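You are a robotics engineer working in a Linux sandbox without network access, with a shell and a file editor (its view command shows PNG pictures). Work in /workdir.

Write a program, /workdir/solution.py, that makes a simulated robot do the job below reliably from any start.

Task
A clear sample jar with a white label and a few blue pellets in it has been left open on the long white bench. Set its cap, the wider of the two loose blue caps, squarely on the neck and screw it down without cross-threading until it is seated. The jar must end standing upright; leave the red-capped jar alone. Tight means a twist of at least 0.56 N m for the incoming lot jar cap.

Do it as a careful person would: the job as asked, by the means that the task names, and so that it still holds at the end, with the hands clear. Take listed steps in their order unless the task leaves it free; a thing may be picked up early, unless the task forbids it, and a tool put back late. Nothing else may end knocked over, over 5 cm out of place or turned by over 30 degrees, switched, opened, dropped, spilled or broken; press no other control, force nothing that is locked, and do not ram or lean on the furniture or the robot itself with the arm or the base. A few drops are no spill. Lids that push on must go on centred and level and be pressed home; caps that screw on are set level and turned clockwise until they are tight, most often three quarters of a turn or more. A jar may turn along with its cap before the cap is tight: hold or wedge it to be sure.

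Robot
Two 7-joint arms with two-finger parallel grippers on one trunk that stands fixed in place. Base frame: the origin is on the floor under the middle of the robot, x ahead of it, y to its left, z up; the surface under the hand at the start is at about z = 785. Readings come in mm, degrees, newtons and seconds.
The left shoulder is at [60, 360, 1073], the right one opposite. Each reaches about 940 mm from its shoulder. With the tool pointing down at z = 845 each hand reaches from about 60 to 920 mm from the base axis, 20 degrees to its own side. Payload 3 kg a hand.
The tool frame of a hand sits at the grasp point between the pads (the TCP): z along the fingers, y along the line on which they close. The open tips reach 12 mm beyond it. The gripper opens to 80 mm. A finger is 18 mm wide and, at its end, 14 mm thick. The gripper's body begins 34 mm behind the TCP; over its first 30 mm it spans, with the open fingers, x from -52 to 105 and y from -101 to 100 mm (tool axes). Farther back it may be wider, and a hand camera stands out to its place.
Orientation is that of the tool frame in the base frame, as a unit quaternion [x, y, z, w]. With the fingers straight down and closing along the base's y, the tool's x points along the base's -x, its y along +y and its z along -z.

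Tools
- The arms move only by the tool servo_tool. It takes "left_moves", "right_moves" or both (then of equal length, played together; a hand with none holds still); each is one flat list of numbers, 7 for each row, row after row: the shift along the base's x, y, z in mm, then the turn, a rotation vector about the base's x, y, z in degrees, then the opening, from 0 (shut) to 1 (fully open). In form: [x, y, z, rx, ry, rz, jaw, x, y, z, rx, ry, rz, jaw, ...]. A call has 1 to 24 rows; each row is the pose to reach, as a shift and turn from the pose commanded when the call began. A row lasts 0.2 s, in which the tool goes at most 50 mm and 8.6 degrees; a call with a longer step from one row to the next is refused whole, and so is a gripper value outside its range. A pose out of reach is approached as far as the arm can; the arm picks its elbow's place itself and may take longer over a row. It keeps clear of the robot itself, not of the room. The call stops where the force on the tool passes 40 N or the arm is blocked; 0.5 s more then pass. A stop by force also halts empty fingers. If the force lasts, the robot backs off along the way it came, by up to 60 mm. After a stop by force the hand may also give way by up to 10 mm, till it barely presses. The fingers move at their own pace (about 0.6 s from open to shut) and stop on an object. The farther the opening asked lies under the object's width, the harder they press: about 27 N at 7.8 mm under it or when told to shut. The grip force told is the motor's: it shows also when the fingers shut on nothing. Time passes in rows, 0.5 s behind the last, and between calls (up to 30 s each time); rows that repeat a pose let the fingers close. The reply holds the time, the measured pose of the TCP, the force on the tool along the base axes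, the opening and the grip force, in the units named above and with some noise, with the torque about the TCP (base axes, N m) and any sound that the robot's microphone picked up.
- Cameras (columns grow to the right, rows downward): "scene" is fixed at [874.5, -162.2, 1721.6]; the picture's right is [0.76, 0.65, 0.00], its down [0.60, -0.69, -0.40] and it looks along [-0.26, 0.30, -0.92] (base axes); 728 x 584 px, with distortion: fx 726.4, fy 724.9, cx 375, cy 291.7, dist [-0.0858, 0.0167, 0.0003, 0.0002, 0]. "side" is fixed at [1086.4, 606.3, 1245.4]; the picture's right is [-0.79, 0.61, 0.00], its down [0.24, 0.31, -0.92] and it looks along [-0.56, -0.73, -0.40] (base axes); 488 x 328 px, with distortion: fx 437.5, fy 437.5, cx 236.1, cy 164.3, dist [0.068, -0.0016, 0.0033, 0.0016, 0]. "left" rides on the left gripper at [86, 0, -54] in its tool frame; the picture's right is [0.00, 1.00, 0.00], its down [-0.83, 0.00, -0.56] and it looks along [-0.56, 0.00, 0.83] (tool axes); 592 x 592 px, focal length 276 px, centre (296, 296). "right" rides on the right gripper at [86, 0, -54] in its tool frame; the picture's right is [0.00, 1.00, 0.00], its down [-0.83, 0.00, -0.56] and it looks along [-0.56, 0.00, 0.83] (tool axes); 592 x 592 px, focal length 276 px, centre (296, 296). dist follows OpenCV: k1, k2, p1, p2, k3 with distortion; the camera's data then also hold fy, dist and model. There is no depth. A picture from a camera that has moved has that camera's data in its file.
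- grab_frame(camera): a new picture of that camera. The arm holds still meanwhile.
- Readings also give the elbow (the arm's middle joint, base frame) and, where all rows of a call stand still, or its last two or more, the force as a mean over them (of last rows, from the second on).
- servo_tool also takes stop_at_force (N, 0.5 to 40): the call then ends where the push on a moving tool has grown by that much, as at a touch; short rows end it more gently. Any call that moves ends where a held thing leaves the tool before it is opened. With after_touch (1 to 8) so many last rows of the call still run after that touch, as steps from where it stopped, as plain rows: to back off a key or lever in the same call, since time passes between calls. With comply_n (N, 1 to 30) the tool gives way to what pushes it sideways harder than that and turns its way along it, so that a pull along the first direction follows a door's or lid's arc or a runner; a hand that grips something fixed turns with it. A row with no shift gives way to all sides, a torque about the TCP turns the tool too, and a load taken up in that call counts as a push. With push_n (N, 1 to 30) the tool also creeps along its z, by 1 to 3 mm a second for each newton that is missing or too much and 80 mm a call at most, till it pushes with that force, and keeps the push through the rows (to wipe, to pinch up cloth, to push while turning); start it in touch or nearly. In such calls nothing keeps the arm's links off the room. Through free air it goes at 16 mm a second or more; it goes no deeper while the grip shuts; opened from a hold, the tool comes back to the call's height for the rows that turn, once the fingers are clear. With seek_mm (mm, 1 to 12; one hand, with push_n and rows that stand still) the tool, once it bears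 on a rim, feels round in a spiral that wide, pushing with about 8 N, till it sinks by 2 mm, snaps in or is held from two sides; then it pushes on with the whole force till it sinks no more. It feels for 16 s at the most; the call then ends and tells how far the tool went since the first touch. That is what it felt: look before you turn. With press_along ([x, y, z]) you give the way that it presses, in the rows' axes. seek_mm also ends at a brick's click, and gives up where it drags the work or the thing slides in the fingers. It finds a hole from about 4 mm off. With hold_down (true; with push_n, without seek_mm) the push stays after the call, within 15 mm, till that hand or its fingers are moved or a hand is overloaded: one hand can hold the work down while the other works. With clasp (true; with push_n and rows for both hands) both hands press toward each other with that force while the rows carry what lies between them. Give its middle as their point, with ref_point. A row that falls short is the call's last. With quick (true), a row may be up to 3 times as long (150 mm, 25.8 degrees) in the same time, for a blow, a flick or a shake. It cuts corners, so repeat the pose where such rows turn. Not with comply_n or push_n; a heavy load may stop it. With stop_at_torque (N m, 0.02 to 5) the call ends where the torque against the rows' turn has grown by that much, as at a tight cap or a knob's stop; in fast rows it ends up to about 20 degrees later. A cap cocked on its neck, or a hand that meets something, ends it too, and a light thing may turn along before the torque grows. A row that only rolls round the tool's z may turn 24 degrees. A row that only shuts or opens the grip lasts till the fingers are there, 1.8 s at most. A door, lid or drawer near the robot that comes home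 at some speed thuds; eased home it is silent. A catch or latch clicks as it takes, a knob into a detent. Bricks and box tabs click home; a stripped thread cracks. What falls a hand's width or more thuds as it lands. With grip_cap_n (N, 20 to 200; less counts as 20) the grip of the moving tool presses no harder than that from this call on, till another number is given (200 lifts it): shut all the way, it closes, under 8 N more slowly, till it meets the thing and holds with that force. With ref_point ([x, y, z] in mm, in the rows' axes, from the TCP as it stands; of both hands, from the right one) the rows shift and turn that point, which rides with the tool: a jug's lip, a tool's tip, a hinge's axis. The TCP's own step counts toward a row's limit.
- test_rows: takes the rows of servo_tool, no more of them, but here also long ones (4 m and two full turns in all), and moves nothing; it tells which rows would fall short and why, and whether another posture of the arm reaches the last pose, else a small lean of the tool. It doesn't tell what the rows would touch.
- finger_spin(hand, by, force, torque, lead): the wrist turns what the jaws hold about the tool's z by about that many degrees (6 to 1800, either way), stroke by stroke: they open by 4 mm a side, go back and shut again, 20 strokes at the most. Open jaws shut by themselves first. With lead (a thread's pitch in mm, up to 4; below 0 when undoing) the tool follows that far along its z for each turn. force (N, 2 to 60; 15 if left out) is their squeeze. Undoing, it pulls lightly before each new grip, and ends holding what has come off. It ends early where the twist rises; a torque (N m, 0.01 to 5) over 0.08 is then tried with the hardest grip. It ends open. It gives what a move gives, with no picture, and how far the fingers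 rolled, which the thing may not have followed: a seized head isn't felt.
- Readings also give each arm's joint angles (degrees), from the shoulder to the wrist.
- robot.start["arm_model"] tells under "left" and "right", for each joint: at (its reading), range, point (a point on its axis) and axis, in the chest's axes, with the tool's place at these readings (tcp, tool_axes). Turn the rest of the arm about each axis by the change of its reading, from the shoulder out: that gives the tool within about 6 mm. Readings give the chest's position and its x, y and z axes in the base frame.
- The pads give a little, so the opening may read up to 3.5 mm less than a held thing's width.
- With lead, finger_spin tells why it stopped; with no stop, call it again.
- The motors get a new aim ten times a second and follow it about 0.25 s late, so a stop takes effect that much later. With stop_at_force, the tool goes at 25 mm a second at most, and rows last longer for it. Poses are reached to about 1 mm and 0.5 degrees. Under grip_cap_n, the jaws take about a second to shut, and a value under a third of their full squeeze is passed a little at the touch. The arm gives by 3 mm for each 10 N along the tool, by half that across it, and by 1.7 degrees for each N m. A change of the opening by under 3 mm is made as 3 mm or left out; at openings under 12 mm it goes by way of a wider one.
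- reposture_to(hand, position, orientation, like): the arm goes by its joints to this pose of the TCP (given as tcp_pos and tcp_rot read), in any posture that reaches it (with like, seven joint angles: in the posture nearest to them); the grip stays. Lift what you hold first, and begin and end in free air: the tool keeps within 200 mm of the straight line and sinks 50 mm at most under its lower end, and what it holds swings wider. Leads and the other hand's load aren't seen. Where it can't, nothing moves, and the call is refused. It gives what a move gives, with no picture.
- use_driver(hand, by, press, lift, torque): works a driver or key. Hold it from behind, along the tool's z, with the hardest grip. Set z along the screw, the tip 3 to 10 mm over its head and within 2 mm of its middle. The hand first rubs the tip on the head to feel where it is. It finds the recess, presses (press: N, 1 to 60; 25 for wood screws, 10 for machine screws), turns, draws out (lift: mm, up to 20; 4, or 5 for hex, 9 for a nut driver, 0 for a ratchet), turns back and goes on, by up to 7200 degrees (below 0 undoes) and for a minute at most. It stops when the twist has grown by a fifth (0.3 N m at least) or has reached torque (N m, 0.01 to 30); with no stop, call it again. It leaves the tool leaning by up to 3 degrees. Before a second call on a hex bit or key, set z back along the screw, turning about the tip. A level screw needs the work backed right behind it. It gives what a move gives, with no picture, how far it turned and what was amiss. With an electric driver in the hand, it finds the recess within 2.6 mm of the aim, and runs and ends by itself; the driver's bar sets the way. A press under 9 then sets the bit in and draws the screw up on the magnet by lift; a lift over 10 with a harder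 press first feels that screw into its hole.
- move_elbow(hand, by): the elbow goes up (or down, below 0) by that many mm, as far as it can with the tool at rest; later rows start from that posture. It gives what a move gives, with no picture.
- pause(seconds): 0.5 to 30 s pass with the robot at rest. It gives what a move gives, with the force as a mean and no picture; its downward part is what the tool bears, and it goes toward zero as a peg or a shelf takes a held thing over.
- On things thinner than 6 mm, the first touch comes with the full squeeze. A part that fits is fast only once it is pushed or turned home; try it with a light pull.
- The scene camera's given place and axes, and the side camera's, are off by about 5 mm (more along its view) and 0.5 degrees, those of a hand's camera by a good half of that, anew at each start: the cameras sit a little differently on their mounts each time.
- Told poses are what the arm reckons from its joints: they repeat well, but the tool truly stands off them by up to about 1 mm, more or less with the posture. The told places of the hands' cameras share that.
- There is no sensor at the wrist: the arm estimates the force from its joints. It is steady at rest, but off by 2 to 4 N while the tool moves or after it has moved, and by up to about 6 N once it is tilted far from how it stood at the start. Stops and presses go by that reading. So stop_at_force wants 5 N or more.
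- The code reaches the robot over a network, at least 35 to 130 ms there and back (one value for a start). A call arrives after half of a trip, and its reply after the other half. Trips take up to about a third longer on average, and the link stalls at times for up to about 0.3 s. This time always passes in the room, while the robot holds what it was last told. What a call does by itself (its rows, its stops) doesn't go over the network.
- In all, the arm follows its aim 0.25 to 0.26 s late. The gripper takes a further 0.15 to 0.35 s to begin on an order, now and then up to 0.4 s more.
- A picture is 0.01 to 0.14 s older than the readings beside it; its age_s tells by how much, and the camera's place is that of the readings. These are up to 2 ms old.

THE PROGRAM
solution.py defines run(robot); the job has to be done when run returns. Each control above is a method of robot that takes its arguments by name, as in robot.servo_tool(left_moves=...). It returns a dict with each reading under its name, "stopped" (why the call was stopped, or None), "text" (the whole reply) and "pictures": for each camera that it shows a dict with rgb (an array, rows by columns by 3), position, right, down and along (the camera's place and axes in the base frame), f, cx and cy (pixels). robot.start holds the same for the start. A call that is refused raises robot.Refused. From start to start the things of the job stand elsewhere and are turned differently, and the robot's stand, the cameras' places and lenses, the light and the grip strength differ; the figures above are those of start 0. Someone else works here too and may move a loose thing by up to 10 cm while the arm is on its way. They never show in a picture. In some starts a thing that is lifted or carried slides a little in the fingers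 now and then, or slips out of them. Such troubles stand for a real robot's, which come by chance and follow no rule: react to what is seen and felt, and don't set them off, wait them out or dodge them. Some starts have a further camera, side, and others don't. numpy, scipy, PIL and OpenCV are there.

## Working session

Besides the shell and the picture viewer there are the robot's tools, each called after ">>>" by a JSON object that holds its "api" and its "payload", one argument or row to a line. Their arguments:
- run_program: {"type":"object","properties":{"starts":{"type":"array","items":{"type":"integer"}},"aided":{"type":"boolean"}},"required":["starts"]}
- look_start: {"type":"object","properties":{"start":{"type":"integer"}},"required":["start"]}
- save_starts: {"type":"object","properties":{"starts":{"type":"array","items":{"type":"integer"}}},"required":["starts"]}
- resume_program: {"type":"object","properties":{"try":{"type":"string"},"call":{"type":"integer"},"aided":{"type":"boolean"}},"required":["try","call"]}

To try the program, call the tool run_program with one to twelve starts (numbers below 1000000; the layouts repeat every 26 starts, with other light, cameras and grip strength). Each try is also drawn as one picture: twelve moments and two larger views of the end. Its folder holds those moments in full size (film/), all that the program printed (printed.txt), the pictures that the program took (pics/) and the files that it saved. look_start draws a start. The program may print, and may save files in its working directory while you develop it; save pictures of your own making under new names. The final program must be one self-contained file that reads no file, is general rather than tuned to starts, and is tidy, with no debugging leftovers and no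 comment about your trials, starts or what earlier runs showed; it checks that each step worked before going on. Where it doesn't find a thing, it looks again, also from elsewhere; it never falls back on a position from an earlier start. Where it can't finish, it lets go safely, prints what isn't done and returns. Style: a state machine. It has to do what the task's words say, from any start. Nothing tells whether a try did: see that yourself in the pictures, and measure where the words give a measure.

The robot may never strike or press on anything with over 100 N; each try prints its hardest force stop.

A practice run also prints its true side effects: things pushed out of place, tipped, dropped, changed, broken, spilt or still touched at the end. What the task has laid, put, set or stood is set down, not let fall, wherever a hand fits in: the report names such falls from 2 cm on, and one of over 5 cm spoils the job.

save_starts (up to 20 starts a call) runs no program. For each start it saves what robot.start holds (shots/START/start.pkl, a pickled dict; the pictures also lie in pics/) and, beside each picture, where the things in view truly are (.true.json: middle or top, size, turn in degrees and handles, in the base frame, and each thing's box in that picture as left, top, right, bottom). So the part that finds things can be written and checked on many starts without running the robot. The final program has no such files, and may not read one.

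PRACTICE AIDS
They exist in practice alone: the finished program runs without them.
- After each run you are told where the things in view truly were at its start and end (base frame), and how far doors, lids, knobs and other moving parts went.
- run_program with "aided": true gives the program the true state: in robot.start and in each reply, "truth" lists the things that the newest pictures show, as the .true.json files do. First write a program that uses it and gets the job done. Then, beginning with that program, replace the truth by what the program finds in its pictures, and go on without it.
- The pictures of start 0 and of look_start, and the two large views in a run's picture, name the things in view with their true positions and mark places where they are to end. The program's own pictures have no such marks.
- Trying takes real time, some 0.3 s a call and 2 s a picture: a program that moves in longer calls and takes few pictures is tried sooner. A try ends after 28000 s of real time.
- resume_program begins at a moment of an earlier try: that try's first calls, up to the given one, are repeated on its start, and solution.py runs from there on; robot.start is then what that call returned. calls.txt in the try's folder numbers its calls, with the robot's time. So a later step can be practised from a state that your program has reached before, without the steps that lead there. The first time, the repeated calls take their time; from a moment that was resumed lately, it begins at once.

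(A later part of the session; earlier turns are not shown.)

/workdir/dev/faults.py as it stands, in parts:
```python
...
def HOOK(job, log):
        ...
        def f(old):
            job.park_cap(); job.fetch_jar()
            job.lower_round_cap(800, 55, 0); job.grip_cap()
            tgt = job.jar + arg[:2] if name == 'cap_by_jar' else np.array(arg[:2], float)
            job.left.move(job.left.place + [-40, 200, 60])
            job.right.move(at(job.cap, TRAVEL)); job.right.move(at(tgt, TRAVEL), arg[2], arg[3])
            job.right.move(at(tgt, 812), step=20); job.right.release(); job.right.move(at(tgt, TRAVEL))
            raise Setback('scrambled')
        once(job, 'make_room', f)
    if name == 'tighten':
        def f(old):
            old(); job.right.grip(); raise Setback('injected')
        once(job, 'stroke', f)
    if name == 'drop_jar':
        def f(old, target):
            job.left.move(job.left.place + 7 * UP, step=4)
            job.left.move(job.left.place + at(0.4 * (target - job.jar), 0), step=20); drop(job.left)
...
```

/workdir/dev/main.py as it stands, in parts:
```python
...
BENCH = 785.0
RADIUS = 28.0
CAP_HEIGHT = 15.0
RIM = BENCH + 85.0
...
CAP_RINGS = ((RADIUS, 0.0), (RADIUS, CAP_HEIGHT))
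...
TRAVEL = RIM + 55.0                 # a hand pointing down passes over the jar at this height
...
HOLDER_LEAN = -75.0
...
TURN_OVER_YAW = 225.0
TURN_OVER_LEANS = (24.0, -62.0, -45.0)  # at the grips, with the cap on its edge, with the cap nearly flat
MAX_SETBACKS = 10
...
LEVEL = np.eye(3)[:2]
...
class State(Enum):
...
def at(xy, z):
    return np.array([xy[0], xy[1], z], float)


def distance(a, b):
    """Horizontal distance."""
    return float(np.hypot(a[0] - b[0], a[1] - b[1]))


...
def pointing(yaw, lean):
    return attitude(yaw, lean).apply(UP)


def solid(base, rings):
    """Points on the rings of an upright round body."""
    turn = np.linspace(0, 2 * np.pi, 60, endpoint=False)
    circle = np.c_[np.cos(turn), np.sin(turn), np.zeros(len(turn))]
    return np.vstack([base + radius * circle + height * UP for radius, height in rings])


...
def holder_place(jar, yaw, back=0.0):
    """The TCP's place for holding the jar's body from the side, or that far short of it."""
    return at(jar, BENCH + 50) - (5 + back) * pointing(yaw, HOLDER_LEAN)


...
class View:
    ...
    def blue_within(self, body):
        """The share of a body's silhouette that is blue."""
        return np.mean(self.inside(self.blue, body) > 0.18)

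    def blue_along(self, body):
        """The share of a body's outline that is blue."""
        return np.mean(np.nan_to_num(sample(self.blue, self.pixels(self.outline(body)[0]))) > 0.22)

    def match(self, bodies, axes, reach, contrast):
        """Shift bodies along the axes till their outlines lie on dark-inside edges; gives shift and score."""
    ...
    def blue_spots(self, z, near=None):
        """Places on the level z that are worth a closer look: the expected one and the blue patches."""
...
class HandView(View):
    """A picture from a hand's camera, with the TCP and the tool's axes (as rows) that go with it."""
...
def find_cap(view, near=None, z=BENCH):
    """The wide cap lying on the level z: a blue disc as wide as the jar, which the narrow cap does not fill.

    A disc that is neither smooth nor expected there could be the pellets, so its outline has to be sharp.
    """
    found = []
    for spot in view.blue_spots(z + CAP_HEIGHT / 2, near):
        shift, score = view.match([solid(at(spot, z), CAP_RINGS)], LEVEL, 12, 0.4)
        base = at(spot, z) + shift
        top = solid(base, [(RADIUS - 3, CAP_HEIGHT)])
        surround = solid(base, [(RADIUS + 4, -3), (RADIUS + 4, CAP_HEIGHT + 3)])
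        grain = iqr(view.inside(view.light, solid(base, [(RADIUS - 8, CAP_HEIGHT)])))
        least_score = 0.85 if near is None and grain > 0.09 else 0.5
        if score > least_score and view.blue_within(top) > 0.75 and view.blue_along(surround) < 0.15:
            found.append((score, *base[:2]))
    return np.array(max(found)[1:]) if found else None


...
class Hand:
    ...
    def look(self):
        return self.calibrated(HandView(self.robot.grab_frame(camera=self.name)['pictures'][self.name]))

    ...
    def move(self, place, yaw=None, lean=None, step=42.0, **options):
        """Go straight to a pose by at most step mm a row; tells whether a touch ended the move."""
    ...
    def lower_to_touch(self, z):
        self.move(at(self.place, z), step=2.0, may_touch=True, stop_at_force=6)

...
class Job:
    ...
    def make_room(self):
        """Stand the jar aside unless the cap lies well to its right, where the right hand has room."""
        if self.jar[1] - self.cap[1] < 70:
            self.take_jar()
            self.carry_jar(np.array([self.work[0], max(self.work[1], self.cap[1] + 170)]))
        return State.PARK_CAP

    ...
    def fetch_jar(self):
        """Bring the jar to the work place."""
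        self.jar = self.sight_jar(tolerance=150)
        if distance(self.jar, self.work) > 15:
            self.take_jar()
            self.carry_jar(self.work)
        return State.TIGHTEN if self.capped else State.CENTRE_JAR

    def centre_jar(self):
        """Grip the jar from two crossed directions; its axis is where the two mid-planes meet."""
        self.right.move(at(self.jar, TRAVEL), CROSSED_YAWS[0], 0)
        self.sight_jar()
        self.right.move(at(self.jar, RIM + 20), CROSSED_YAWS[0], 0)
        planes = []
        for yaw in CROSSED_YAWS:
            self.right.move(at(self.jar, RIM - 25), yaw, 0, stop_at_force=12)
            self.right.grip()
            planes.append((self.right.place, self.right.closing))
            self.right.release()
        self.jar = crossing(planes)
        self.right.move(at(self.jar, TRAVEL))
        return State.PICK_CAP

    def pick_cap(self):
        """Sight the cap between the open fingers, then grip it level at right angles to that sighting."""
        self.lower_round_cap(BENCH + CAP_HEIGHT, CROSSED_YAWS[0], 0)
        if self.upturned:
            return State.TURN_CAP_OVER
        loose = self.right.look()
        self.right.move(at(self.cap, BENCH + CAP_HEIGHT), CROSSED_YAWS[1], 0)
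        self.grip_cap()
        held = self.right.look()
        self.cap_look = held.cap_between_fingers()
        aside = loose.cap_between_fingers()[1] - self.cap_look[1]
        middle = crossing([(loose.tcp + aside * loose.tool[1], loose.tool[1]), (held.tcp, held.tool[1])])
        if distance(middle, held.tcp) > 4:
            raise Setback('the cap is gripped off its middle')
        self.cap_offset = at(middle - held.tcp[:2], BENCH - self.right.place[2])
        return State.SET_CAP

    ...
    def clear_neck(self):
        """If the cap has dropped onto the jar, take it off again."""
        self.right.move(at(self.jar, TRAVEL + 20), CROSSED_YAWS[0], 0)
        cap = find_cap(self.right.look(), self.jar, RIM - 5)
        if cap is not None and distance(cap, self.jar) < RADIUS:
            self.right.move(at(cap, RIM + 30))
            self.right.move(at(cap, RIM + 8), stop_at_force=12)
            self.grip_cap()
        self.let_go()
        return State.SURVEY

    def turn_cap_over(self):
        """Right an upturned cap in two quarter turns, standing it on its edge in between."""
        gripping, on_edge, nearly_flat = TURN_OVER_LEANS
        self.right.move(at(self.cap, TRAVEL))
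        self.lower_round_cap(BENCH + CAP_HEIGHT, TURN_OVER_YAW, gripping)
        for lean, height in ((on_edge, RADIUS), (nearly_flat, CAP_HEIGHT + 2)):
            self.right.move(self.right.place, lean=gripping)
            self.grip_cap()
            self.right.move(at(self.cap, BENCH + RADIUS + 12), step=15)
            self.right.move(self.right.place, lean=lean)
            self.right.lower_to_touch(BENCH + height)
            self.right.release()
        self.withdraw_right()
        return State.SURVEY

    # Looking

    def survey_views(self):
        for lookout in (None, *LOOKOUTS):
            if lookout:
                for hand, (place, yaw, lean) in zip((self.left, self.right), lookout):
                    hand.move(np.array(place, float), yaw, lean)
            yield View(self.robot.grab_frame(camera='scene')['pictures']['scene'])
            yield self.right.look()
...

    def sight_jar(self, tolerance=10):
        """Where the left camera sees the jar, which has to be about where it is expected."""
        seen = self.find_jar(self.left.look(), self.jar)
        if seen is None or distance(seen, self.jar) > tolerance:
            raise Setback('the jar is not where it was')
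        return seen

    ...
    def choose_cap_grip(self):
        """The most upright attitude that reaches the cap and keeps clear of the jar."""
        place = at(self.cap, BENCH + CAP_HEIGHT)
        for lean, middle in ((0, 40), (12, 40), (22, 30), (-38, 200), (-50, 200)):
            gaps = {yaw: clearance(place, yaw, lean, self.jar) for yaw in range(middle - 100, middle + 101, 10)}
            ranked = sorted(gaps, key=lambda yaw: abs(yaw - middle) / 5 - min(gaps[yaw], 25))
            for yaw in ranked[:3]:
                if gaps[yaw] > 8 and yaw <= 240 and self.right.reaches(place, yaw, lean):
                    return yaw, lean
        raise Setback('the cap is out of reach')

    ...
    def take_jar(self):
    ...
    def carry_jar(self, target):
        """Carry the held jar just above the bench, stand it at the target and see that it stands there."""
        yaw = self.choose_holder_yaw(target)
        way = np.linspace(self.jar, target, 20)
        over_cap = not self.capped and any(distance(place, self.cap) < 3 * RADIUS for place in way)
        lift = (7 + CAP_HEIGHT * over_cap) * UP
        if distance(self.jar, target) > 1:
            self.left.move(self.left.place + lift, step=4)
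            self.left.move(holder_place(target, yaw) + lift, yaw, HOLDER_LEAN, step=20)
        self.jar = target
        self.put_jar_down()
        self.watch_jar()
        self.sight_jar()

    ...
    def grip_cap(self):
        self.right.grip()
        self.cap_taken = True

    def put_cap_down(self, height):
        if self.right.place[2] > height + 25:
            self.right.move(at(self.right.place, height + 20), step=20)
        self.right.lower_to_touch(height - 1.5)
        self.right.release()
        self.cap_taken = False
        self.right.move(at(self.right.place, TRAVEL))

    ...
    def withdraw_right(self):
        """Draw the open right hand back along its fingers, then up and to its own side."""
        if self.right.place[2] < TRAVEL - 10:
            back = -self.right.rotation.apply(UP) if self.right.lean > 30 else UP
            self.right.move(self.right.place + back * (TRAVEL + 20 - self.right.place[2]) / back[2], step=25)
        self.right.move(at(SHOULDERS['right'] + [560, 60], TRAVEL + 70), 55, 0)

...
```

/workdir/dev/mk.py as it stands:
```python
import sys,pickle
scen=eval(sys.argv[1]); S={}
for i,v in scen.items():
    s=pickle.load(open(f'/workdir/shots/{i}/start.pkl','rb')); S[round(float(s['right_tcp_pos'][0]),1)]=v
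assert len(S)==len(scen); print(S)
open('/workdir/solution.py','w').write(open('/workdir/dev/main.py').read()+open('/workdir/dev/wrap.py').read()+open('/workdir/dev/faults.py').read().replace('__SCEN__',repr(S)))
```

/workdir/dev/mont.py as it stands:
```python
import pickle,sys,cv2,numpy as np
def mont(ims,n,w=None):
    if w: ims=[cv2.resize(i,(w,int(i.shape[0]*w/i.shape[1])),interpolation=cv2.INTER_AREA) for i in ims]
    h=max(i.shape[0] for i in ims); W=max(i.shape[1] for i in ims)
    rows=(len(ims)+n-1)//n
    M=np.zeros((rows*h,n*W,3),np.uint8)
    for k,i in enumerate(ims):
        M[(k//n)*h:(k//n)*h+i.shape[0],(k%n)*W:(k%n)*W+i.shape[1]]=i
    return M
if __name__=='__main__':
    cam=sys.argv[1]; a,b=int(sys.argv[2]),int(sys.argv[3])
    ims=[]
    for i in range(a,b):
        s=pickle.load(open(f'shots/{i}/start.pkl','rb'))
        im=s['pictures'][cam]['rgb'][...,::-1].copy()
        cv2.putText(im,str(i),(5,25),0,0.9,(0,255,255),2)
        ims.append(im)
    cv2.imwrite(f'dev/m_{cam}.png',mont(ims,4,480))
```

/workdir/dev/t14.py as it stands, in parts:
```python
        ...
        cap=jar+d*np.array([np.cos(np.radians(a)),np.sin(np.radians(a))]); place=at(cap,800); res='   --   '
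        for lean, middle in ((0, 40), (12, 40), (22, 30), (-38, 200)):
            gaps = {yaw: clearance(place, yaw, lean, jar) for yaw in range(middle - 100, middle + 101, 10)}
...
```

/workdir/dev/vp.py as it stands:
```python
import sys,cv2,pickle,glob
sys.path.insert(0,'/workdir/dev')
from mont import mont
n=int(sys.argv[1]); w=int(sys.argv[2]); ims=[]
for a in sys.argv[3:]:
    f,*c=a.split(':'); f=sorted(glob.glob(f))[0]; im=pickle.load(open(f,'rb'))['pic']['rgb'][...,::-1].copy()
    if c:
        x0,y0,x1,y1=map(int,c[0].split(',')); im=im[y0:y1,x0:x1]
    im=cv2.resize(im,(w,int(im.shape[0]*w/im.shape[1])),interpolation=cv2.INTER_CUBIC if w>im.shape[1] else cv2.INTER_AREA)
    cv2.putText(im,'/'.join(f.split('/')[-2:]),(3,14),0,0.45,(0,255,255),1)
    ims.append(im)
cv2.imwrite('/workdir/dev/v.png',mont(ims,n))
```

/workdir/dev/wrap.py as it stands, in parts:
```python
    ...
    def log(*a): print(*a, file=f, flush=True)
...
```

View /workdir/dev/v.png

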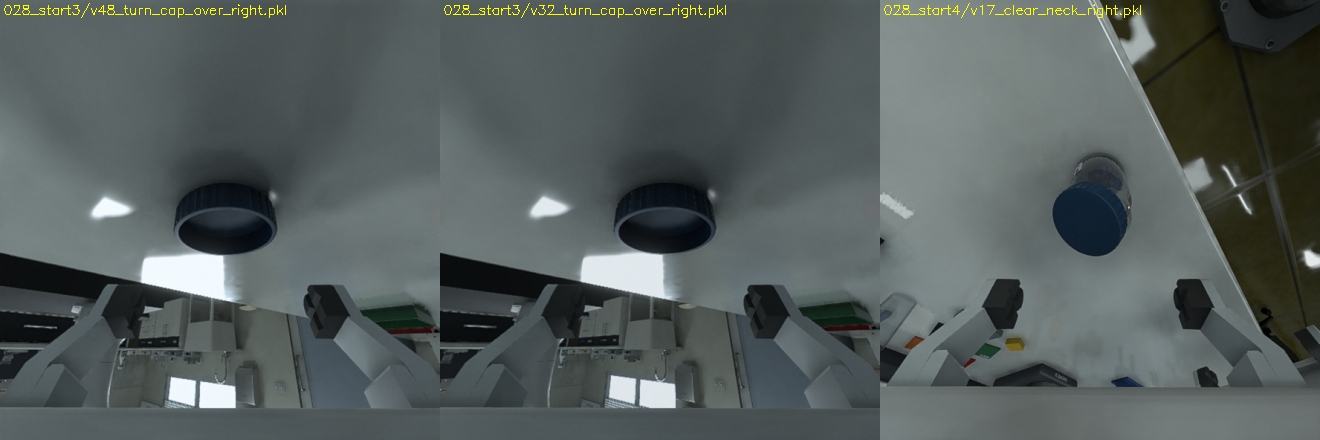

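```bash
cd /workdir; python - <<'EOF'
p='dev/main.py'; s=open(p).read()
def rep(a,b,n=1):
    global s
    assert s.count(a)==n,(a,s.count(a)); s=s.replace(a,b)
rep("((0, 40), (12, 40), (22, 30), (-38, 200), (-50, 200))","((0, 40), (12, 40), (22, 30), (-38, 200))")
rep("(24.0, -62.0, -45.0)","(25.0, -65.0, -45.0)")
a=s.index("        gripping, on_edge, nearly_flat = TURN_OVER_LEANS"); b=s.index("    # Looking")
s=s[:a]+'''        gripping, on_edge, nearly_flat = TURN_OVER_LEANS
        spot = self.cap - 5 * pointing(TURN_OVER_YAW, 90)[:2]   # toward the side that comes on top
        self.right.move(at(spot, TRAVEL))
        self.right.move(at(spot, BENCH + 45), TURN_OVER_YAW, gripping)
        self.right.move(at(spot, BENCH + CAP_HEIGHT + 1), TURN_OVER_YAW, gripping, stop_at_force=12)
        for lean, height in ((on_edge, RADIUS + 5), (nearly_flat, CAP_HEIGHT + 4)):
            self.right.move(self.right.place, lean=gripping)
            self.grip_cap()
            self.right.move(at(spot, BENCH + 45), step=15)
            self.right.move(at(spot, BENCH + 45), lean=lean)
            self.right.lower_to_touch(BENCH + height)
            self.right.release()
        self.withdraw_right()
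        return State.SURVEY

'''+s[b:]
rep('''        """If the cap has dropped onto the jar, take it off again."""''','''        """If the cap has dropped onto the jar, take it off again, gripping it across the way it hangs."""''')
rep('''            self.right.move(at(cap, RIM + 30))
            self.right.move(at(cap, RIM + 8), stop_at_force=12)
''','''            x, y = cap - self.jar
            self.right.move(at(cap, RIM + 35), (np.degrees(np.arctan2(y, x)) + 35) % 180 - 35)
            self.right.move(at(cap, RIM + 11), stop_at_force=12)
''')
rep('''            self.right.move(at(self.right.place, height + 20), step=20)
''','''            self.right.move(at(self.right.place, height + 20), may_touch=True, stop_at_force=12)
''')
open(p,'w').write(s)
EOF
cat >> dev/faults.py <<'EOF'
    if name == 'drop_cap':
        rel = job.right.release
        def release():
            if 'TURN' in str(getattr(job, '_st', '')): job.left.look()
            rel()
            if 'TURN' in str(getattr(job, '_st', '')): job.left.look()
        job.right.release = release
        t = job.turn_cap_over
        def turn():
            job._st = 'TURN'
            try: return t()
            finally: job._st = ''
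        job.turn_cap_over = turn
EOF
python dev/mk.py "{3:('drop_cap',0,-36),4:('drop_cap',3,-4),2:('drop_cap',0,-18),16:('drop_cap',-3,-6),17:('drop_cap',0,-14),18:('drop_cap',2,2)}"
```

```text
{580.7: ('drop_cap', 0, -36), 502.2: ('drop_cap', 3, -4), 649.2: ('drop_cap', 0, -18), 593.4: ('drop_cap', -3, -6), 456.0: ('drop_cap', 0, -14), 517.0: ('drop_cap', 2, 2)}
```

>>> {"api": "run_program", "payload": {
  "starts": [3,4,2,16,17,18],
  "aided": true
}}

```text
start 3: the program ran to its end; ended at 282 s after 239 calls; force stops 0; side effects: none; picture: runs/029_start3/film.png
truly, at the start (base frame, mm): incoming lot jar middle [747.0, 135.0, 827.0], turned -47.0 degrees; incoming lot jar cap middle [730.0, -100.0, 792.0], turned -90.0 degrees; retain jar cap middle [845.0, -435.0, 856.0], turned -90.0 degrees
truly, at the end (base frame, mm): incoming lot jar middle [748.0, 135.0, 827.0], turned -58.0 degrees; incoming lot jar cap middle [748.0, 135.0, 866.0], turned -87.0 degrees; retain jar cap middle [845.0, -435.0, 856.0], turned -90.0 degrees; test bar middle [900.0, 506.0, 831.0], turned -90.0 degrees; retain jar middle [845.0, -435.0, 822.0], turned -90.0 degrees; test block middle [975.0, 200.0, 791.0], turned 60.0 degrees; test bar middle [900.0, 540.0, 831.0], turned -90.0 degrees; plain bar rack middle [900.0, 540.0, 800.0], turned -90.0 degrees; test block middle [975.0, 140.0, 791.0], turned 78.0 degrees; test block middle [975.0, 80.0, 791.0], turned 96.0 degrees; colour meter power switch middle [955.0, -233.0, 829.0], turned to -0.0 degrees (shut 0.0, open 24.0); colour meter start button middle [956.0, -376.0, 830.0], slid to -0.0 (shut 0.0, open 4.0); gloss meter button middle [930.0, -120.0, 859.0], slid to -0.0 (shut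 0.0, open 4.0); moulded cap middle [880.0, -500.0, 794.0], turned -90.0 degrees; hardness tester middle [1083.0, 355.0, 935.0], turned -90.0 degrees; gloss meter middle [930.0, -120.0, 820.0], turned -90.0 degrees
truly, parts that move: hardness tester knob slides from 0 (shut) to 28 (open) mm: -0 at the start, -0 to -0 on the way, -0 at the end; thickness gauge power switch turns from 0 (shut) to 24 (open) degrees: -0 at the start, -0 to -0 on the way, -0 at the end; specimen drawer slides from 0 (shut) to 410 (open) mm: 0 at the start, 0 to 0 on the way, 0 at the end; gauge top drawer slides from 0 (shut) to 410 (open) mm: 0 at the start, 0 to 0 on the way, 0 at the end; gloss meter button slides from 0 (shut) to 4 (open) mm: -0 at the start, -0 to -0 on the way, -0 at the end; colour meter power switch turns from 0 (shut) to 24 (open) degrees: -0 at the start, -0 to -0 on the way, -0 at the end; colour meter start button slides from 0 (shut) to 4 (open) mm: -0 at the start, -0 to -0 on the way, -0 at the end; colour meter calibrate button slides from 0 (shut) to 4 (open) mm: -0 at the start, -0 to -0 on the way, -0 at the end
SCENARIO drop_cap [0, -36]
SET_CAP: injected drop
PARK_CAP: the jar is not where it was
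Done: the cap is tight and the jar stands upright in its place.

start 4: the program ran to its end; ended at 269 s after 206 calls; force stops 0; side effects: none; picture: runs/029_start4/film.png
truly, at the start (base frame, mm): incoming lot jar middle [824.0, 27.0, 827.0], turned 55.0 degrees
truly, at the end (base frame, mm): incoming lot jar middle [824.0, 28.0, 827.0], turned 53.0 degrees; incoming lot jar cap middle [824.0, 28.0, 866.0], turned -122.0 degrees; test block middle [1075.0, 200.0, 791.0], turned 60.0 degrees; test block middle [1075.0, 140.0, 791.0], turned 78.0 degrees; test block middle [1075.0, 80.0, 791.0], turned 96.0 degrees; gauge top drawer middle [857.0, -30.0, 666.0], slid to 0.0 (shut 0.0, open 410.0); retain jar cap middle [945.0, -435.0, 856.0], turned -90.0 degrees; retain jar middle [945.0, -435.0, 822.0], turned -90.0 degrees; test plaque middle [1160.0, 180.0, 787.0], turned -75.0 degrees; gloss meter button middle [1030.0, -120.0, 859.0], slid to -0.0 (shut 0.0, open 4.0); sample cup middle [1120.0, -10.0, 821.0], turned -90.0 degrees; test plaque middle [1160.0, 100.0, 787.0], turned -75.0 degrees; gloss meter middle [1030.0, -120.0, 820.0], turned -90.0 degrees; hardness tester middle [1183.0, 355.0, 935.0], turned -90.0 degrees
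truly, parts that move: gauge top drawer slides from 0 (shut) to 410 (open) mm: 0 at the start, 0 to 0 on the way, 0 at the end; gloss meter button slides from 0 (shut) to 4 (open) mm: -0 at the start, -0 to -0 on the way, -0 at the end; hardness tester knob slides from 0 (shut) to 28 (open) mm: -0 at the start, -0 to -0 on the way, -0 at the end; colour meter power switch turns from 0 (shut) to 24 (open) degrees: -0 at the start, -0 to -0 on the way, -0 at the end; colour meter start button slides from 0 (shut) to 4 (open) mm: -0 at the start, -0 to -0 on the way, -0 at the end; colour meter calibrate button slides from 0 (shut) to 4 (open) mm: -0 at the start, -0 to -0 on the way, -0 at the end
SCENARIO drop_cap [3, -4]
SET_CAP: injected drop
Done: the cap is tight and the jar stands upright in its place.

start 2: the program ran to its end; ended at 254 s after 200 calls; force stops 0; side effects: none; picture: runs/029_start2/film.png
truly, at the start (base frame, mm): incoming lot jar middle [785.0, 131.0, 827.0], turned -176.0 degrees; incoming lot jar cap middle [780.0, -100.0, 792.0], turned -90.0 degrees; retain jar cap middle [895.0, -435.0, 856.0], turned -90.0 degrees; gloss meter button middle [980.0, -120.0, 859.0], slid to -0.0 (shut 0.0, open 4.0)
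truly, at the end (base frame, mm): incoming lot jar middle [785.0, 130.0, 827.0], turned -179.0 degrees; incoming lot jar cap middle [785.0, 130.0, 866.0], turned -141.0 degrees; test block middle [1025.0, 200.0, 791.0], turned 60.0 degrees; retain jar cap middle [895.0, -435.0, 856.0], turned -90.0 degrees; plain bar rack middle [950.0, 540.0, 800.0], turned -90.0 degrees; test block middle [1025.0, 140.0, 791.0], turned 78.0 degrees; retain jar middle [895.0, -435.0, 822.0], turned -90.0 degrees; test block middle [1025.0, 80.0, 791.0], turned 96.0 degrees; hardness tester middle [1133.0, 355.0, 935.0], turned -90.0 degrees; test plaque middle [1110.0, 180.0, 787.0], turned -75.0 degrees; moulded cap middle [930.0, -500.0, 794.0], turned -90.0 degrees; gauge top drawer middle [807.0, -30.0, 666.0], slid to 0.0 (shut 0.0, open 410.0); colour meter power switch middle [1005.0, -233.0, 829.0], turned to -0.0 degrees (shut 0.0, open 24.0); gloss meter button middle [980.0, -120.0, 859.0], slid to -0.0 (shut 0.0, open 4.0); colour meter start button middle [1006.0, -376.0, 830.0], slid to -0.0 (shut 0.0, open 4.0); gloss meter middle [980.0, -120.0, 820.0], turned -90.0 degrees
truly, parts that move: gloss meter button slides from 0 (shut) to 4 (open) mm: -0 at the start, -0 to -0 on the way, -0 at the end; hardness tester power switch turns from 0 (shut) to 24 (open) degrees: -0 at the start, -0 to -0 on the way, -0 at the end; hardness tester knob slides from 0 (shut) to 28 (open) mm: -0 at the start, -0 to -0 on the way, -0 at the end; gauge top drawer slides from 0 (shut) to 410 (open) mm: 0 at the start, 0 to 0 on the way, 0 at the end; specimen drawer slides from 0 (shut) to 410 (open) mm: 0 at the start, 0 to 0 on the way, 0 at the end; thickness gauge power switch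 turns from 0 (shut) to 24 (open) degrees: -0 at the start, -0 to -0 on the way, -0 at the end; colour meter power switch turns from 0 (shut) to 24 (open) degrees: -0 at the start, -0 to -0 on the way, -0 at the end; colour meter start button slides from 0 (shut) to 4 (open) mm: -0 at the start, -0 to -0 on the way, -0 at the end
SCENARIO drop_cap [0, -18]
SET_CAP: injected drop
Done: the cap is tight and the jar stands upright in its place.

start 16: the program ran to its end; ended at 283 s after 291 calls; force stops 0; side effects: lot jar/cap tipped; lot jar/cap on the floor; picture: runs/029_start16/film.png
truly, at the start (base frame, mm): incoming lot jar middle [827.0, 83.0, 827.0], turned 79.0 degrees; incoming lot jar cap middle [830.0, -100.0, 792.0], turned -90.0 degrees
truly, at the end (base frame, mm): incoming lot jar middle [721.0, 177.0, 827.0], turned 76.0 degrees; retain jar cap middle [945.0, -435.0, 856.0], turned -90.0 degrees; retain jar middle [945.0, -435.0, 822.0], turned -90.0 degrees
truly, parts that move: hardness tester knob slides from 0 (shut) to 28 (open) mm: -0 at the start, -0 to -0 on the way, -0 at the end; gauge top drawer slides from 0 (shut) to 410 (open) mm: 0 at the start, 0 to 0 on the way, 0 at the end; gloss meter button slides from 0 (shut) to 4 (open) mm: -0 at the start, -0 to -0 on the way, -0 at the end; colour meter power switch turns from 0 (shut) to 24 (open) degrees: -0 at the start, -0 to -0 on the way, -0 at the end; colour meter start button slides from 0 (shut) to 4 (open) mm: -0 at the start, -0 to -0 on the way, -0 at the end; colour meter calibrate button slides from 0 (shut) to 4 (open) mm: -0 at the start, -0 to -0 on the way, -0 at the end; hardness tester power switch turns from 0 (shut) to 24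 (open) degrees: -0 at the start, -0 to -0 on the way, -0 at the end; tag printer power switch turns from 0 (shut) to 24 (open) degrees: -0 at the start, -0 to -0 on the way, -0 at the end
SCENARIO drop_cap [-3, -6]
SET_CAP: injected drop
SURVEY: the cap is nowhere to be seen
PARK_CAP: the cap is not where it was
SURVEY: the cap is nowhere to be seen
SURVEY: the cap is nowhere to be seen
SURVEY: the cap is nowhere to be seen
SURVEY: the cap is nowhere to be seen
SURVEY: the cap is nowhere to be seen
SURVEY: the cap is nowhere to be seen
SURVEY: the cap is nowhere to be seen
SURVEY: the cap is nowhere to be seen
Not done: the cap is not on the jar.

start 17: the program ran to its end; ended at 359 s after 272 calls; force stops 0; side effects: none; picture: runs/029_start17/film.png
truly, at the start (base frame, mm): incoming lot jar middle [822.0, 21.0, 827.0], turned -170.0 degrees
truly, at the end (base frame, mm): incoming lot jar middle [823.0, 24.0, 827.0], turned 180.0 degrees; incoming lot jar cap middle [823.0, 24.0, 866.0], turned -100.0 degrees; test block middle [1075.0, 150.0, 791.0], turned 60.0 degrees; test block middle [1075.0, 90.0, 791.0], turned 78.0 degrees; test bar middle [1000.0, 456.0, 831.0], turned -90.0 degrees; test block middle [1075.0, 30.0, 791.0], turned 96.0 degrees; gauge top drawer middle [857.0, -80.0, 666.0], slid to 0.0 (shut 0.0, open 410.0); test bar middle [1000.0, 490.0, 831.0], turned -90.0 degrees; plain bar rack middle [1000.0, 490.0, 800.0], turned -90.0 degrees; retain jar cap middle [945.0, -485.0, 856.0], turned -90.0 degrees; test plaque middle [1160.0, 130.0, 787.0], turned -75.0 degrees; test bar middle [1000.0, 524.0, 831.0], turned -90.0 degrees; retain jar middle [945.0, -485.0, 822.0], turned -90.0 degrees;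 hardness tester middle [1183.0, 305.0, 935.0], turned -90.0 degrees; test plaque middle [1160.0, 50.0, 787.0], turned -75.0 degrees; sample cup middle [1120.0, -60.0, 821.0], turned -90.0 degrees
truly, parts that move: hardness tester power switch turns from 0 (shut) to 24 (open) degrees: -0 at the start, -0 to -0 on the way, -0 at the end; gauge top drawer slides from 0 (shut) to 410 (open) mm: 0 at the start, 0 to 0 on the way, 0 at the end; hardness tester knob slides from 0 (shut) to 28 (open) mm: -0 at the start, -0 to -0 on the way, -0 at the end; gloss meter button slides from 0 (shut) to 4 (open) mm: -0 at the start, -0 to -0 on the way, -0 at the end; colour meter power switch turns from 0 (shut) to 24 (open) degrees: -0 at the start, -0 to -0 on the way, -0 at the end; colour meter start button slides from 0 (shut) to 4 (open) mm: -0 at the start, -0 to -0 on the way, -0 at the end; gauge third drawer slides from 0 (shut) to 410 (open) mm: 0 at the start, 0 to 0 on the way, 0 at the end
SCENARIO drop_cap [0, -14]
SET_CAP: injected drop
TURN_CAP_OVER: the right hand lost its hold
Done: the cap is tight and the jar stands upright in its place.

start 18: the program ran to its end; ended at 265 s after 274 calls; force stops 0; side effects: lot jar was pushed out of place; picture: runs/029_start18/film.png
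truly, at the start (base frame, mm): incoming lot jar middle [841.0, 102.0, 827.0], turned -112.0 degrees; incoming lot jar cap middle [780.0, -50.0, 792.0], turned -90.0 degrees
truly, at the end (base frame, mm): incoming lot jar middle [720.0, 1.0, 827.0], turned -111.0 degrees; incoming lot jar cap middle [720.0, 1.0, 869.0], turned -94.0 degrees; retain jar cap middle [895.0, -385.0, 856.0], turned -90.0 degrees; retain jar middle [895.0, -385.0, 822.0], turned -90.0 degrees; moulded cap middle [930.0, -450.0, 794.0], turned -90.0 degrees; colour meter start button middle [1006.0, -326.0, 830.0], slid to -0.0 (shut 0.0, open 4.0); colour meter power switch middle [1005.0, -183.0, 829.0], turned to -0.0 degrees (shut 0.0, open 24.0); colour meter calibrate button middle [1050.0, -355.0, 899.0], slid to -0.0 (shut 0.0, open 4.0); gloss meter button middle [980.0, -70.0, 859.0], slid to -0.0 (shut 0.0, open 4.0); passed tray middle [740.0, -680.0, 796.0], turned -87.0 degrees
truly, parts that move: hardness tester power switch turns from 0 (shut) to 24 (open) degrees: -0 at the start, -0 to -0 on the way, -0 at the end; hardness tester knob slides from 0 (shut) to 28 (open) mm: -0 at the start, -0 to -0 on the way, -0 at the end; gauge top drawer slides from 0 (shut) to 410 (open) mm: 0 at the start, 0 to 0 on the way, 0 at the end; gloss meter button slides from 0 (shut) to 4 (open) mm: -0 at the start, -0 to -0 on the way, -0 at the end; colour meter power switch turns from 0 (shut) to 24 (open) degrees: -0 at the start, -0 to -0 on the way, -0 at the end; colour meter start button slides from 0 (shut) to 4 (open) mm: -0 at the start, -0 to -0 on the way, -0 at the end; colour meter calibrate button slides from 0 (shut) to 4 (open) mm: -0 at the start, -0 to -0 on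 the way, -0 at the end; tag printer power switch turns from 0 (shut) to 24 (open) degrees: -0 at the start, -0 to -0 on the way, -0 at the end
SCENARIO drop_cap [2, 2]
SET_CAP: injected drop
SURVEY: the jar is not where it was
SURVEY: the jar is nowhere to be seen
SURVEY: the jar is nowhere to be seen
SURVEY: the jar is nowhere to be seen
SURVEY: the jar is nowhere to be seen
SURVEY: the jar is nowhere to be seen
SURVEY: the jar is nowhere to be seen
SURVEY: the jar is nowhere to be seen
SURVEY: the jar is nowhere to be seen
SURVEY: the jar is nowhere to be seen
Not done: the cap is not on the jar.
```

```bash
cd /workdir; for s in 18 16; do echo "--$s"; sed -n '/== clear_neck/,$p' runs/029_start$s/log.txt | head -$((s==16?40:16)) | cut -c1-120; done; for s in 3 4 2 17; do echo -n "$s: "; grep "^== \|^!!" runs/029_start$s/log.txt | sed 's/== //; s/survey/S/;s/make_room/M/;s/park_cap/P/;s/fetch_jar/F/;s/centre_jar/C/;s/pick_cap/K/' | tr '\n' ' '; echo; awk '/^== /{t=($2=="turn_cap_over")} t&&/pic/' runs/029_start$s/log.txt | sed 's/.*CAP//' | tr '\n' ';'; echo; done
```

```text
--18
== clear_neck
    t81.0 r n8 [719.9  -0.5 944.9] F [-1.6 -0.7  0.4] gap 79.7 0.0 [] 
  pic17 right JAR [720   1 827] y-111 t0 CAP [720   1 869] y-94 t0
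   > find_cap None
    t82.0 r n1 [720.1   0.5 944.4] F [-3.   0.2 -1.4] gap 79.7 0.0 [] 
    t84.2 r n8 [ 619.9 -301.4  995.4] F [-0.8 -0.9 -1.7] gap 79.7 0.0 [] 
== survey
  pic18 scene JAR [720   1 827] y-111 t0 CAP [720   1 869] y-94 t0
   > find_open_jar None
   > find_cap None
  pic19 right JAR [720   1 827] y-111 t0 CAP [720   1 869] y-94 t0
   > find_open_jar None
   > find_cap None
  pic20 left JAR [720   1 827] y-111 t0 CAP [720   1 869] y-94 t0
   > find_open_jar None
   > find_cap None
--16
== clear_neck
    t82.8 r n8 [720.2  -0.6 945.2] F [-1.6  0.1  0.1] gap 79.7 0.0 [] 
  pic17 right JAR [720   0 827] y79 t0 CAP -
   > find_cap None
    t83.9 r n1 [719.8   0.1 944.8] F [-1.9  0.4  0.2] gap 79.7 0.0 [] 
    t86.1 r n8 [ 620.3 -299.9  995.3] F [ 0.2  1.1 -1.6] gap 79.7 0.0 [] 
== survey
  pic18 scene JAR [720   0 827] y79 t0 CAP -
   > find_open_jar [723.5   6.2]
   > find_cap None
  pic19 right JAR [720   0 827] y79 t0 CAP -
   > find_cap None
  pic20 left JAR [720   0 827] y79 t0 CAP -
   > find_cap None
    t88.8 l n7 [ 559.9  380.2 1050.1] F [-1.3  1.1 -0.7] gap 79.9 0.0 [] 
    t90.2 r n4 [ 559.5 -320.3 1050.1] F [-0.8  0.7 -2. ] gap 79.7 0.1 [] 
  pic21 scene JAR [720   0 827] y79 t0 CAP -
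   > find_cap None
  pic22 right JAR [720   0 827] y79 t0 CAP -
   > find_cap None
  pic23 left JAR [720   0 827] y79 t0 CAP -
   > find_cap None
    t92.5 l n5 [ 739.9  329.6 1020.4] F [-1.4  0.2  0.3] gap 79.9 0.1 [] 
    t94.5 r n6 [ 640.7  -99.5 1049.1] F [-0.8  0.7 -2.2] gap 79.7 0.0 [] 
  pic24 scene JAR [720   0 827] y79 t0 CAP -
   > find_cap None
  pic25 right JAR [720   0 827] y79 t0 CAP -
   > find_cap None
  pic26 left JAR [720   0 827] y79 t0 CAP -
   > find_cap None
    t97.2 l n6 [ 559.2  199.3 1020.8] F [-0.4  0.5  1.1] gap 79.9 0.1 [] 
    t99.5 r n9 [ 719.9 -379.3 1031.1] F [-1.3  0.9 -1.4] gap 79.7 0.0 [] 
  pic27 scene JAR [720   0 827] y79 t0 CAP -
   > find_cap None
  pic28 right JAR [720   0 827] y79 t0 CAP -
   > find_cap None
  pic29 left JAR [720   0 827] y79 t0 CAP -
   > find_cap None
!! Setback('the cap is nowhere to be seen')
== recover
3: S M P F C K recover clear_neck S M P !! Setback('the jar is not where it was') recover S M P F C K turn_cap_over S M P F C K set_cap run_down tighten return_jar inspect 
 [ 730 -187  820] y135 t90; [ 731 -188  813] y135 t90; [ 734 -184  808] y179 t20; [ 733 -182  792] y-173 t0;
4: S M P F C K recover clear_neck S M P F C K turn_cap_over S M P F C K set_cap run_down tighten return_jar inspect 
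 [ 727 -190  813] y135 t90; [ 735 -197  813] y135 t90; [ 727 -191  816] y148 t23; [ 736 -190  792] y145 t0;
2: S M P F C K recover clear_neck S M P F C K turn_cap_over S M P F C K set_cap run_down tighten return_jar inspect 
 [ 729 -191  813] y134 t90; [ 720 -183  813] y134 t90; [ 728 -193  815] y127 t21; [ 723 -203  792] y126 t0;
17: S M P F C K recover clear_neck S M P F C K turn_cap_over !! Setback('the right hand lost its hold') recover clear_neck S M P F C K turn_cap_over S M P F C K set_cap run_down tighten return_jar inspect 
 [ 731 -189  813] y136 t89; [ 730 -188  813] y135 t90; [ 731 -192  813] y135 t90; [ 731 -193  813] y135 t90; [ 730 -193  811] y-178 t20; [ 723 -196  792] y-178 t0;
```

```bash
cd /workdir; grep -B12 "jar is not where" runs/029_start3/log.txt | cut -c1-110; python - <<'EOF'
import sys,glob,pickle; sys.path.insert(0,'dev')
from main import *
np.set_printoptions(precision=2,suppress=True)
for f in ['runs/029_start18/v17_clear_neck_right.pkl','runs/025_start6/v18_clear_neck_right.pkl','runs/028_start4/v17_clear_neck_right.pkl','runs/029_start16/v17_clear_neck_right.pkl']:
  for f in glob.glob(f[:-24]+'*clear_neck*')[:1]:
    d=pickle.load(open(f,'rb')); view=HandView(d['pic']); view.origin=view.origin+d['mount']@view.tool; z=RIM-5
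    for spot in view.blue_spots(z+7,d['jar']):
        shift, score = view.match([solid(at(spot, z), CAP_RINGS)], LEVEL, 12, 0.4)
        base = at(spot, z) + shift
        top = solid(base, [(RADIUS - 3, CAP_HEIGHT)])
        surround = solid(base, [(RADIUS + 4, -3), (RADIUS + 4, CAP_HEIGHT + 3)])
        if distance(base,d['jar'])<40: print(f[5:],base,np.array([score,view.blue_within(top),view.blue_along(surround)]))
EOF
python dev/vp.py 3 440 'runs/029_start18/v17_*' 'runs/029_start18/v18_*:200,150,530,480' 'runs/029_start3/v2[0-9]_park_cap_left*'
```

```text
== make_room
== park_cap
   > choose_cap_grip (40, 0) 55.1
    t85.3 r n5 [ 727.1 -165.6  925.1] F [ 0.7 -0.9  1.2] gap 79.7 0.1 [] 
  pic20 right JAR [720   0 827] y-48 t0 CAP [ 713 -164  792] y88 t180
   > find_cap [ 713.2 -162.8]
   > choose_cap_grip (40, 0) 39.8
    t86.4 r n1 [ 713.1 -163.2  924.7] F [-0.2 -1.1  0.7] gap 79.7 0.0 [] 
  pic21 right JAR [720   0 827] y-48 t0 CAP [ 713 -164  792] y88 t180
   > find_cap [ 713.6 -162.8]
  pic22 left JAR [720   0 827] y-48 t0 CAP [ 713 -164  792] y88 t180
   > find_open_jar [722.8 -10.7]
!! Setback('the jar is not where it was')
029_start18/v17_clear_neck_right.pkl [718.78  -3.46 865.  ] [0.49 1.   0.  ]
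025_start6/v17_clear_neck_right.pkl [724.47   6.03 865.  ] [0.17 0.   0.  ]
025_start6/v17_clear_neck_right.pkl [703.19 -14.88 865.  ] [0.14 0.09 0.  ]
025_start6/v17_clear_neck_right.pkl [708.64 -16.68 865.  ] [0.14 0.09 0.  ]
025_start6/v17_clear_neck_right.pkl [708.61 -16.73 865.  ] [0.14 0.09 0.  ]
028_start4/v17_clear_neck_right.pkl [726.21  -3.4  865.  ] [0.53 0.97 0.04]
028_start4/v17_clear_neck_right.pkl [709.86 -17.33 865.  ] [0.16 0.71 0.26]
029_start16/v17_clear_neck_right.pkl [717.21 -11.68 865.  ] [0.16 0.06 0.  ]
029_start16/v17_clear_neck_right.pkl [717.35 -11.49 865.  ] [0.16 0.06 0.  ]
029_start16/v17_clear_neck_right.pkl [712.22 -21.91 865.  ] [0.14 0.11 0.  ]
```

View /workdir/dev/v.png

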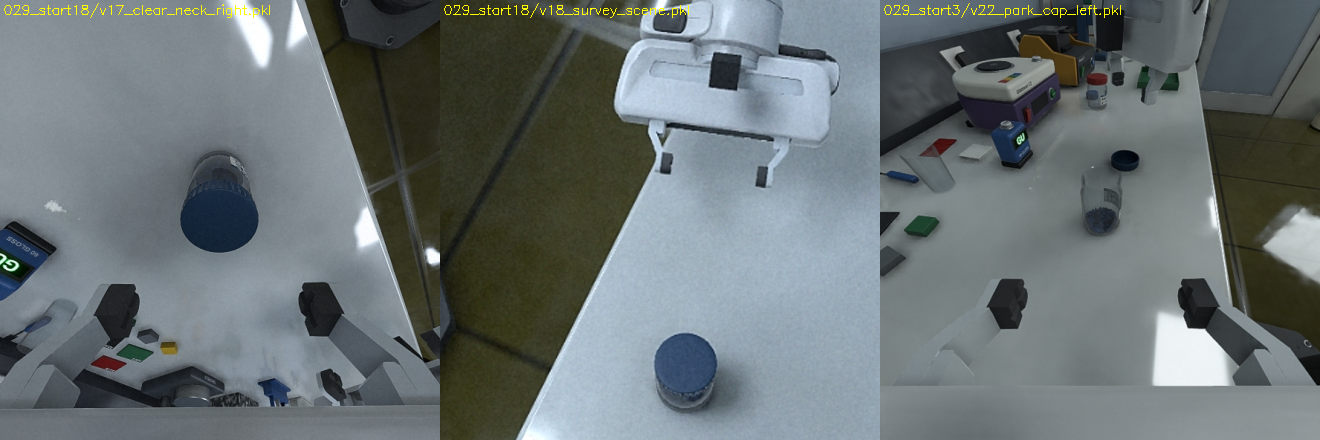

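```bash
cd /workdir; python - <<'EOF'
p='dev/main.py'; s=open(p).read()
def rep(a,b,n=1):
    global s
    assert s.count(a)==n,(a,s.count(a)); s=s.replace(a,b)
rep("least_score = 0.85 if near is None and grain > 0.09 else 0.5","least_score = 0.35 if near is not None else 0.5 if grain < 0.09 else 0.85")
rep("def sight_jar(self, tolerance=10):","def sight_jar(self, tolerance=15):")
rep('''        if distance(self.jar, self.work) > 15:
            self.take_jar()
            self.carry_jar(self.work)
''','''        self.take_jar()
        self.carry_jar(self.work)
''')
rep('''        if distance(self.jar, target) > 1:
            self.left.move(self.left.place + lift, step=4)
            self.left.move(holder_place(target, yaw) + lift, yaw, HOLDER_LEAN, step=20)
''','''        self.left.move(self.left.place + lift, step=4)
        self.left.move(holder_place(target, yaw) + lift, yaw, HOLDER_LEAN, step=20)
''')
open(p,'w').write(s)
EOF
python - <<'EOF'
import glob,re,numpy as np
E=[]
for d in sorted(glob.glob('/workdir/runs/02[1589]_*')+glob.glob('/workdir/runs/019_*')):
    st='';cr=None
    for l in open(d+'/log.txt'):
        if l.startswith('=='): st=l[3:].strip()
        m=re.search(r'> (crossing|find_open_jar) \[(.*?)\]',l)
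        if m:
            v=np.array([float(x) for x in m[2].split()])
            if m[1]=='crossing' and st=='centre_jar': cr=v
            elif m[1]=='find_open_jar' and st in('pick_cap','set_cap') and cr is not None: E.append((np.hypot(*(v-cr)),st,d[14:]))
E.sort(reverse=True); print(len(E),[(round(a,1),b,c) for a,b,c in E[:10]])
EOF
cat dev/main.py dev/wrap.py > solution.py
```

```text
165 [(np.float64(71.7), 'pick_cap', '028_start14'), (np.float64(8.6), 'set_cap', '025_start2'), (np.float64(8.3), 'set_cap', '025_start2'), (np.float64(8.1), 'set_cap', '025_start2'), (np.float64(7.5), 'set_cap', '025_start2'), (np.float64(7.4), 'set_cap', '025_start2'), (np.float64(6.7), 'set_cap', '025_start2'), (np.float64(5.6), 'set_cap', '019_start12'), (np.float64(5.5), 'set_cap', '028_start12'), (np.float64(5.2), 'set_cap', '025_start2')]
```

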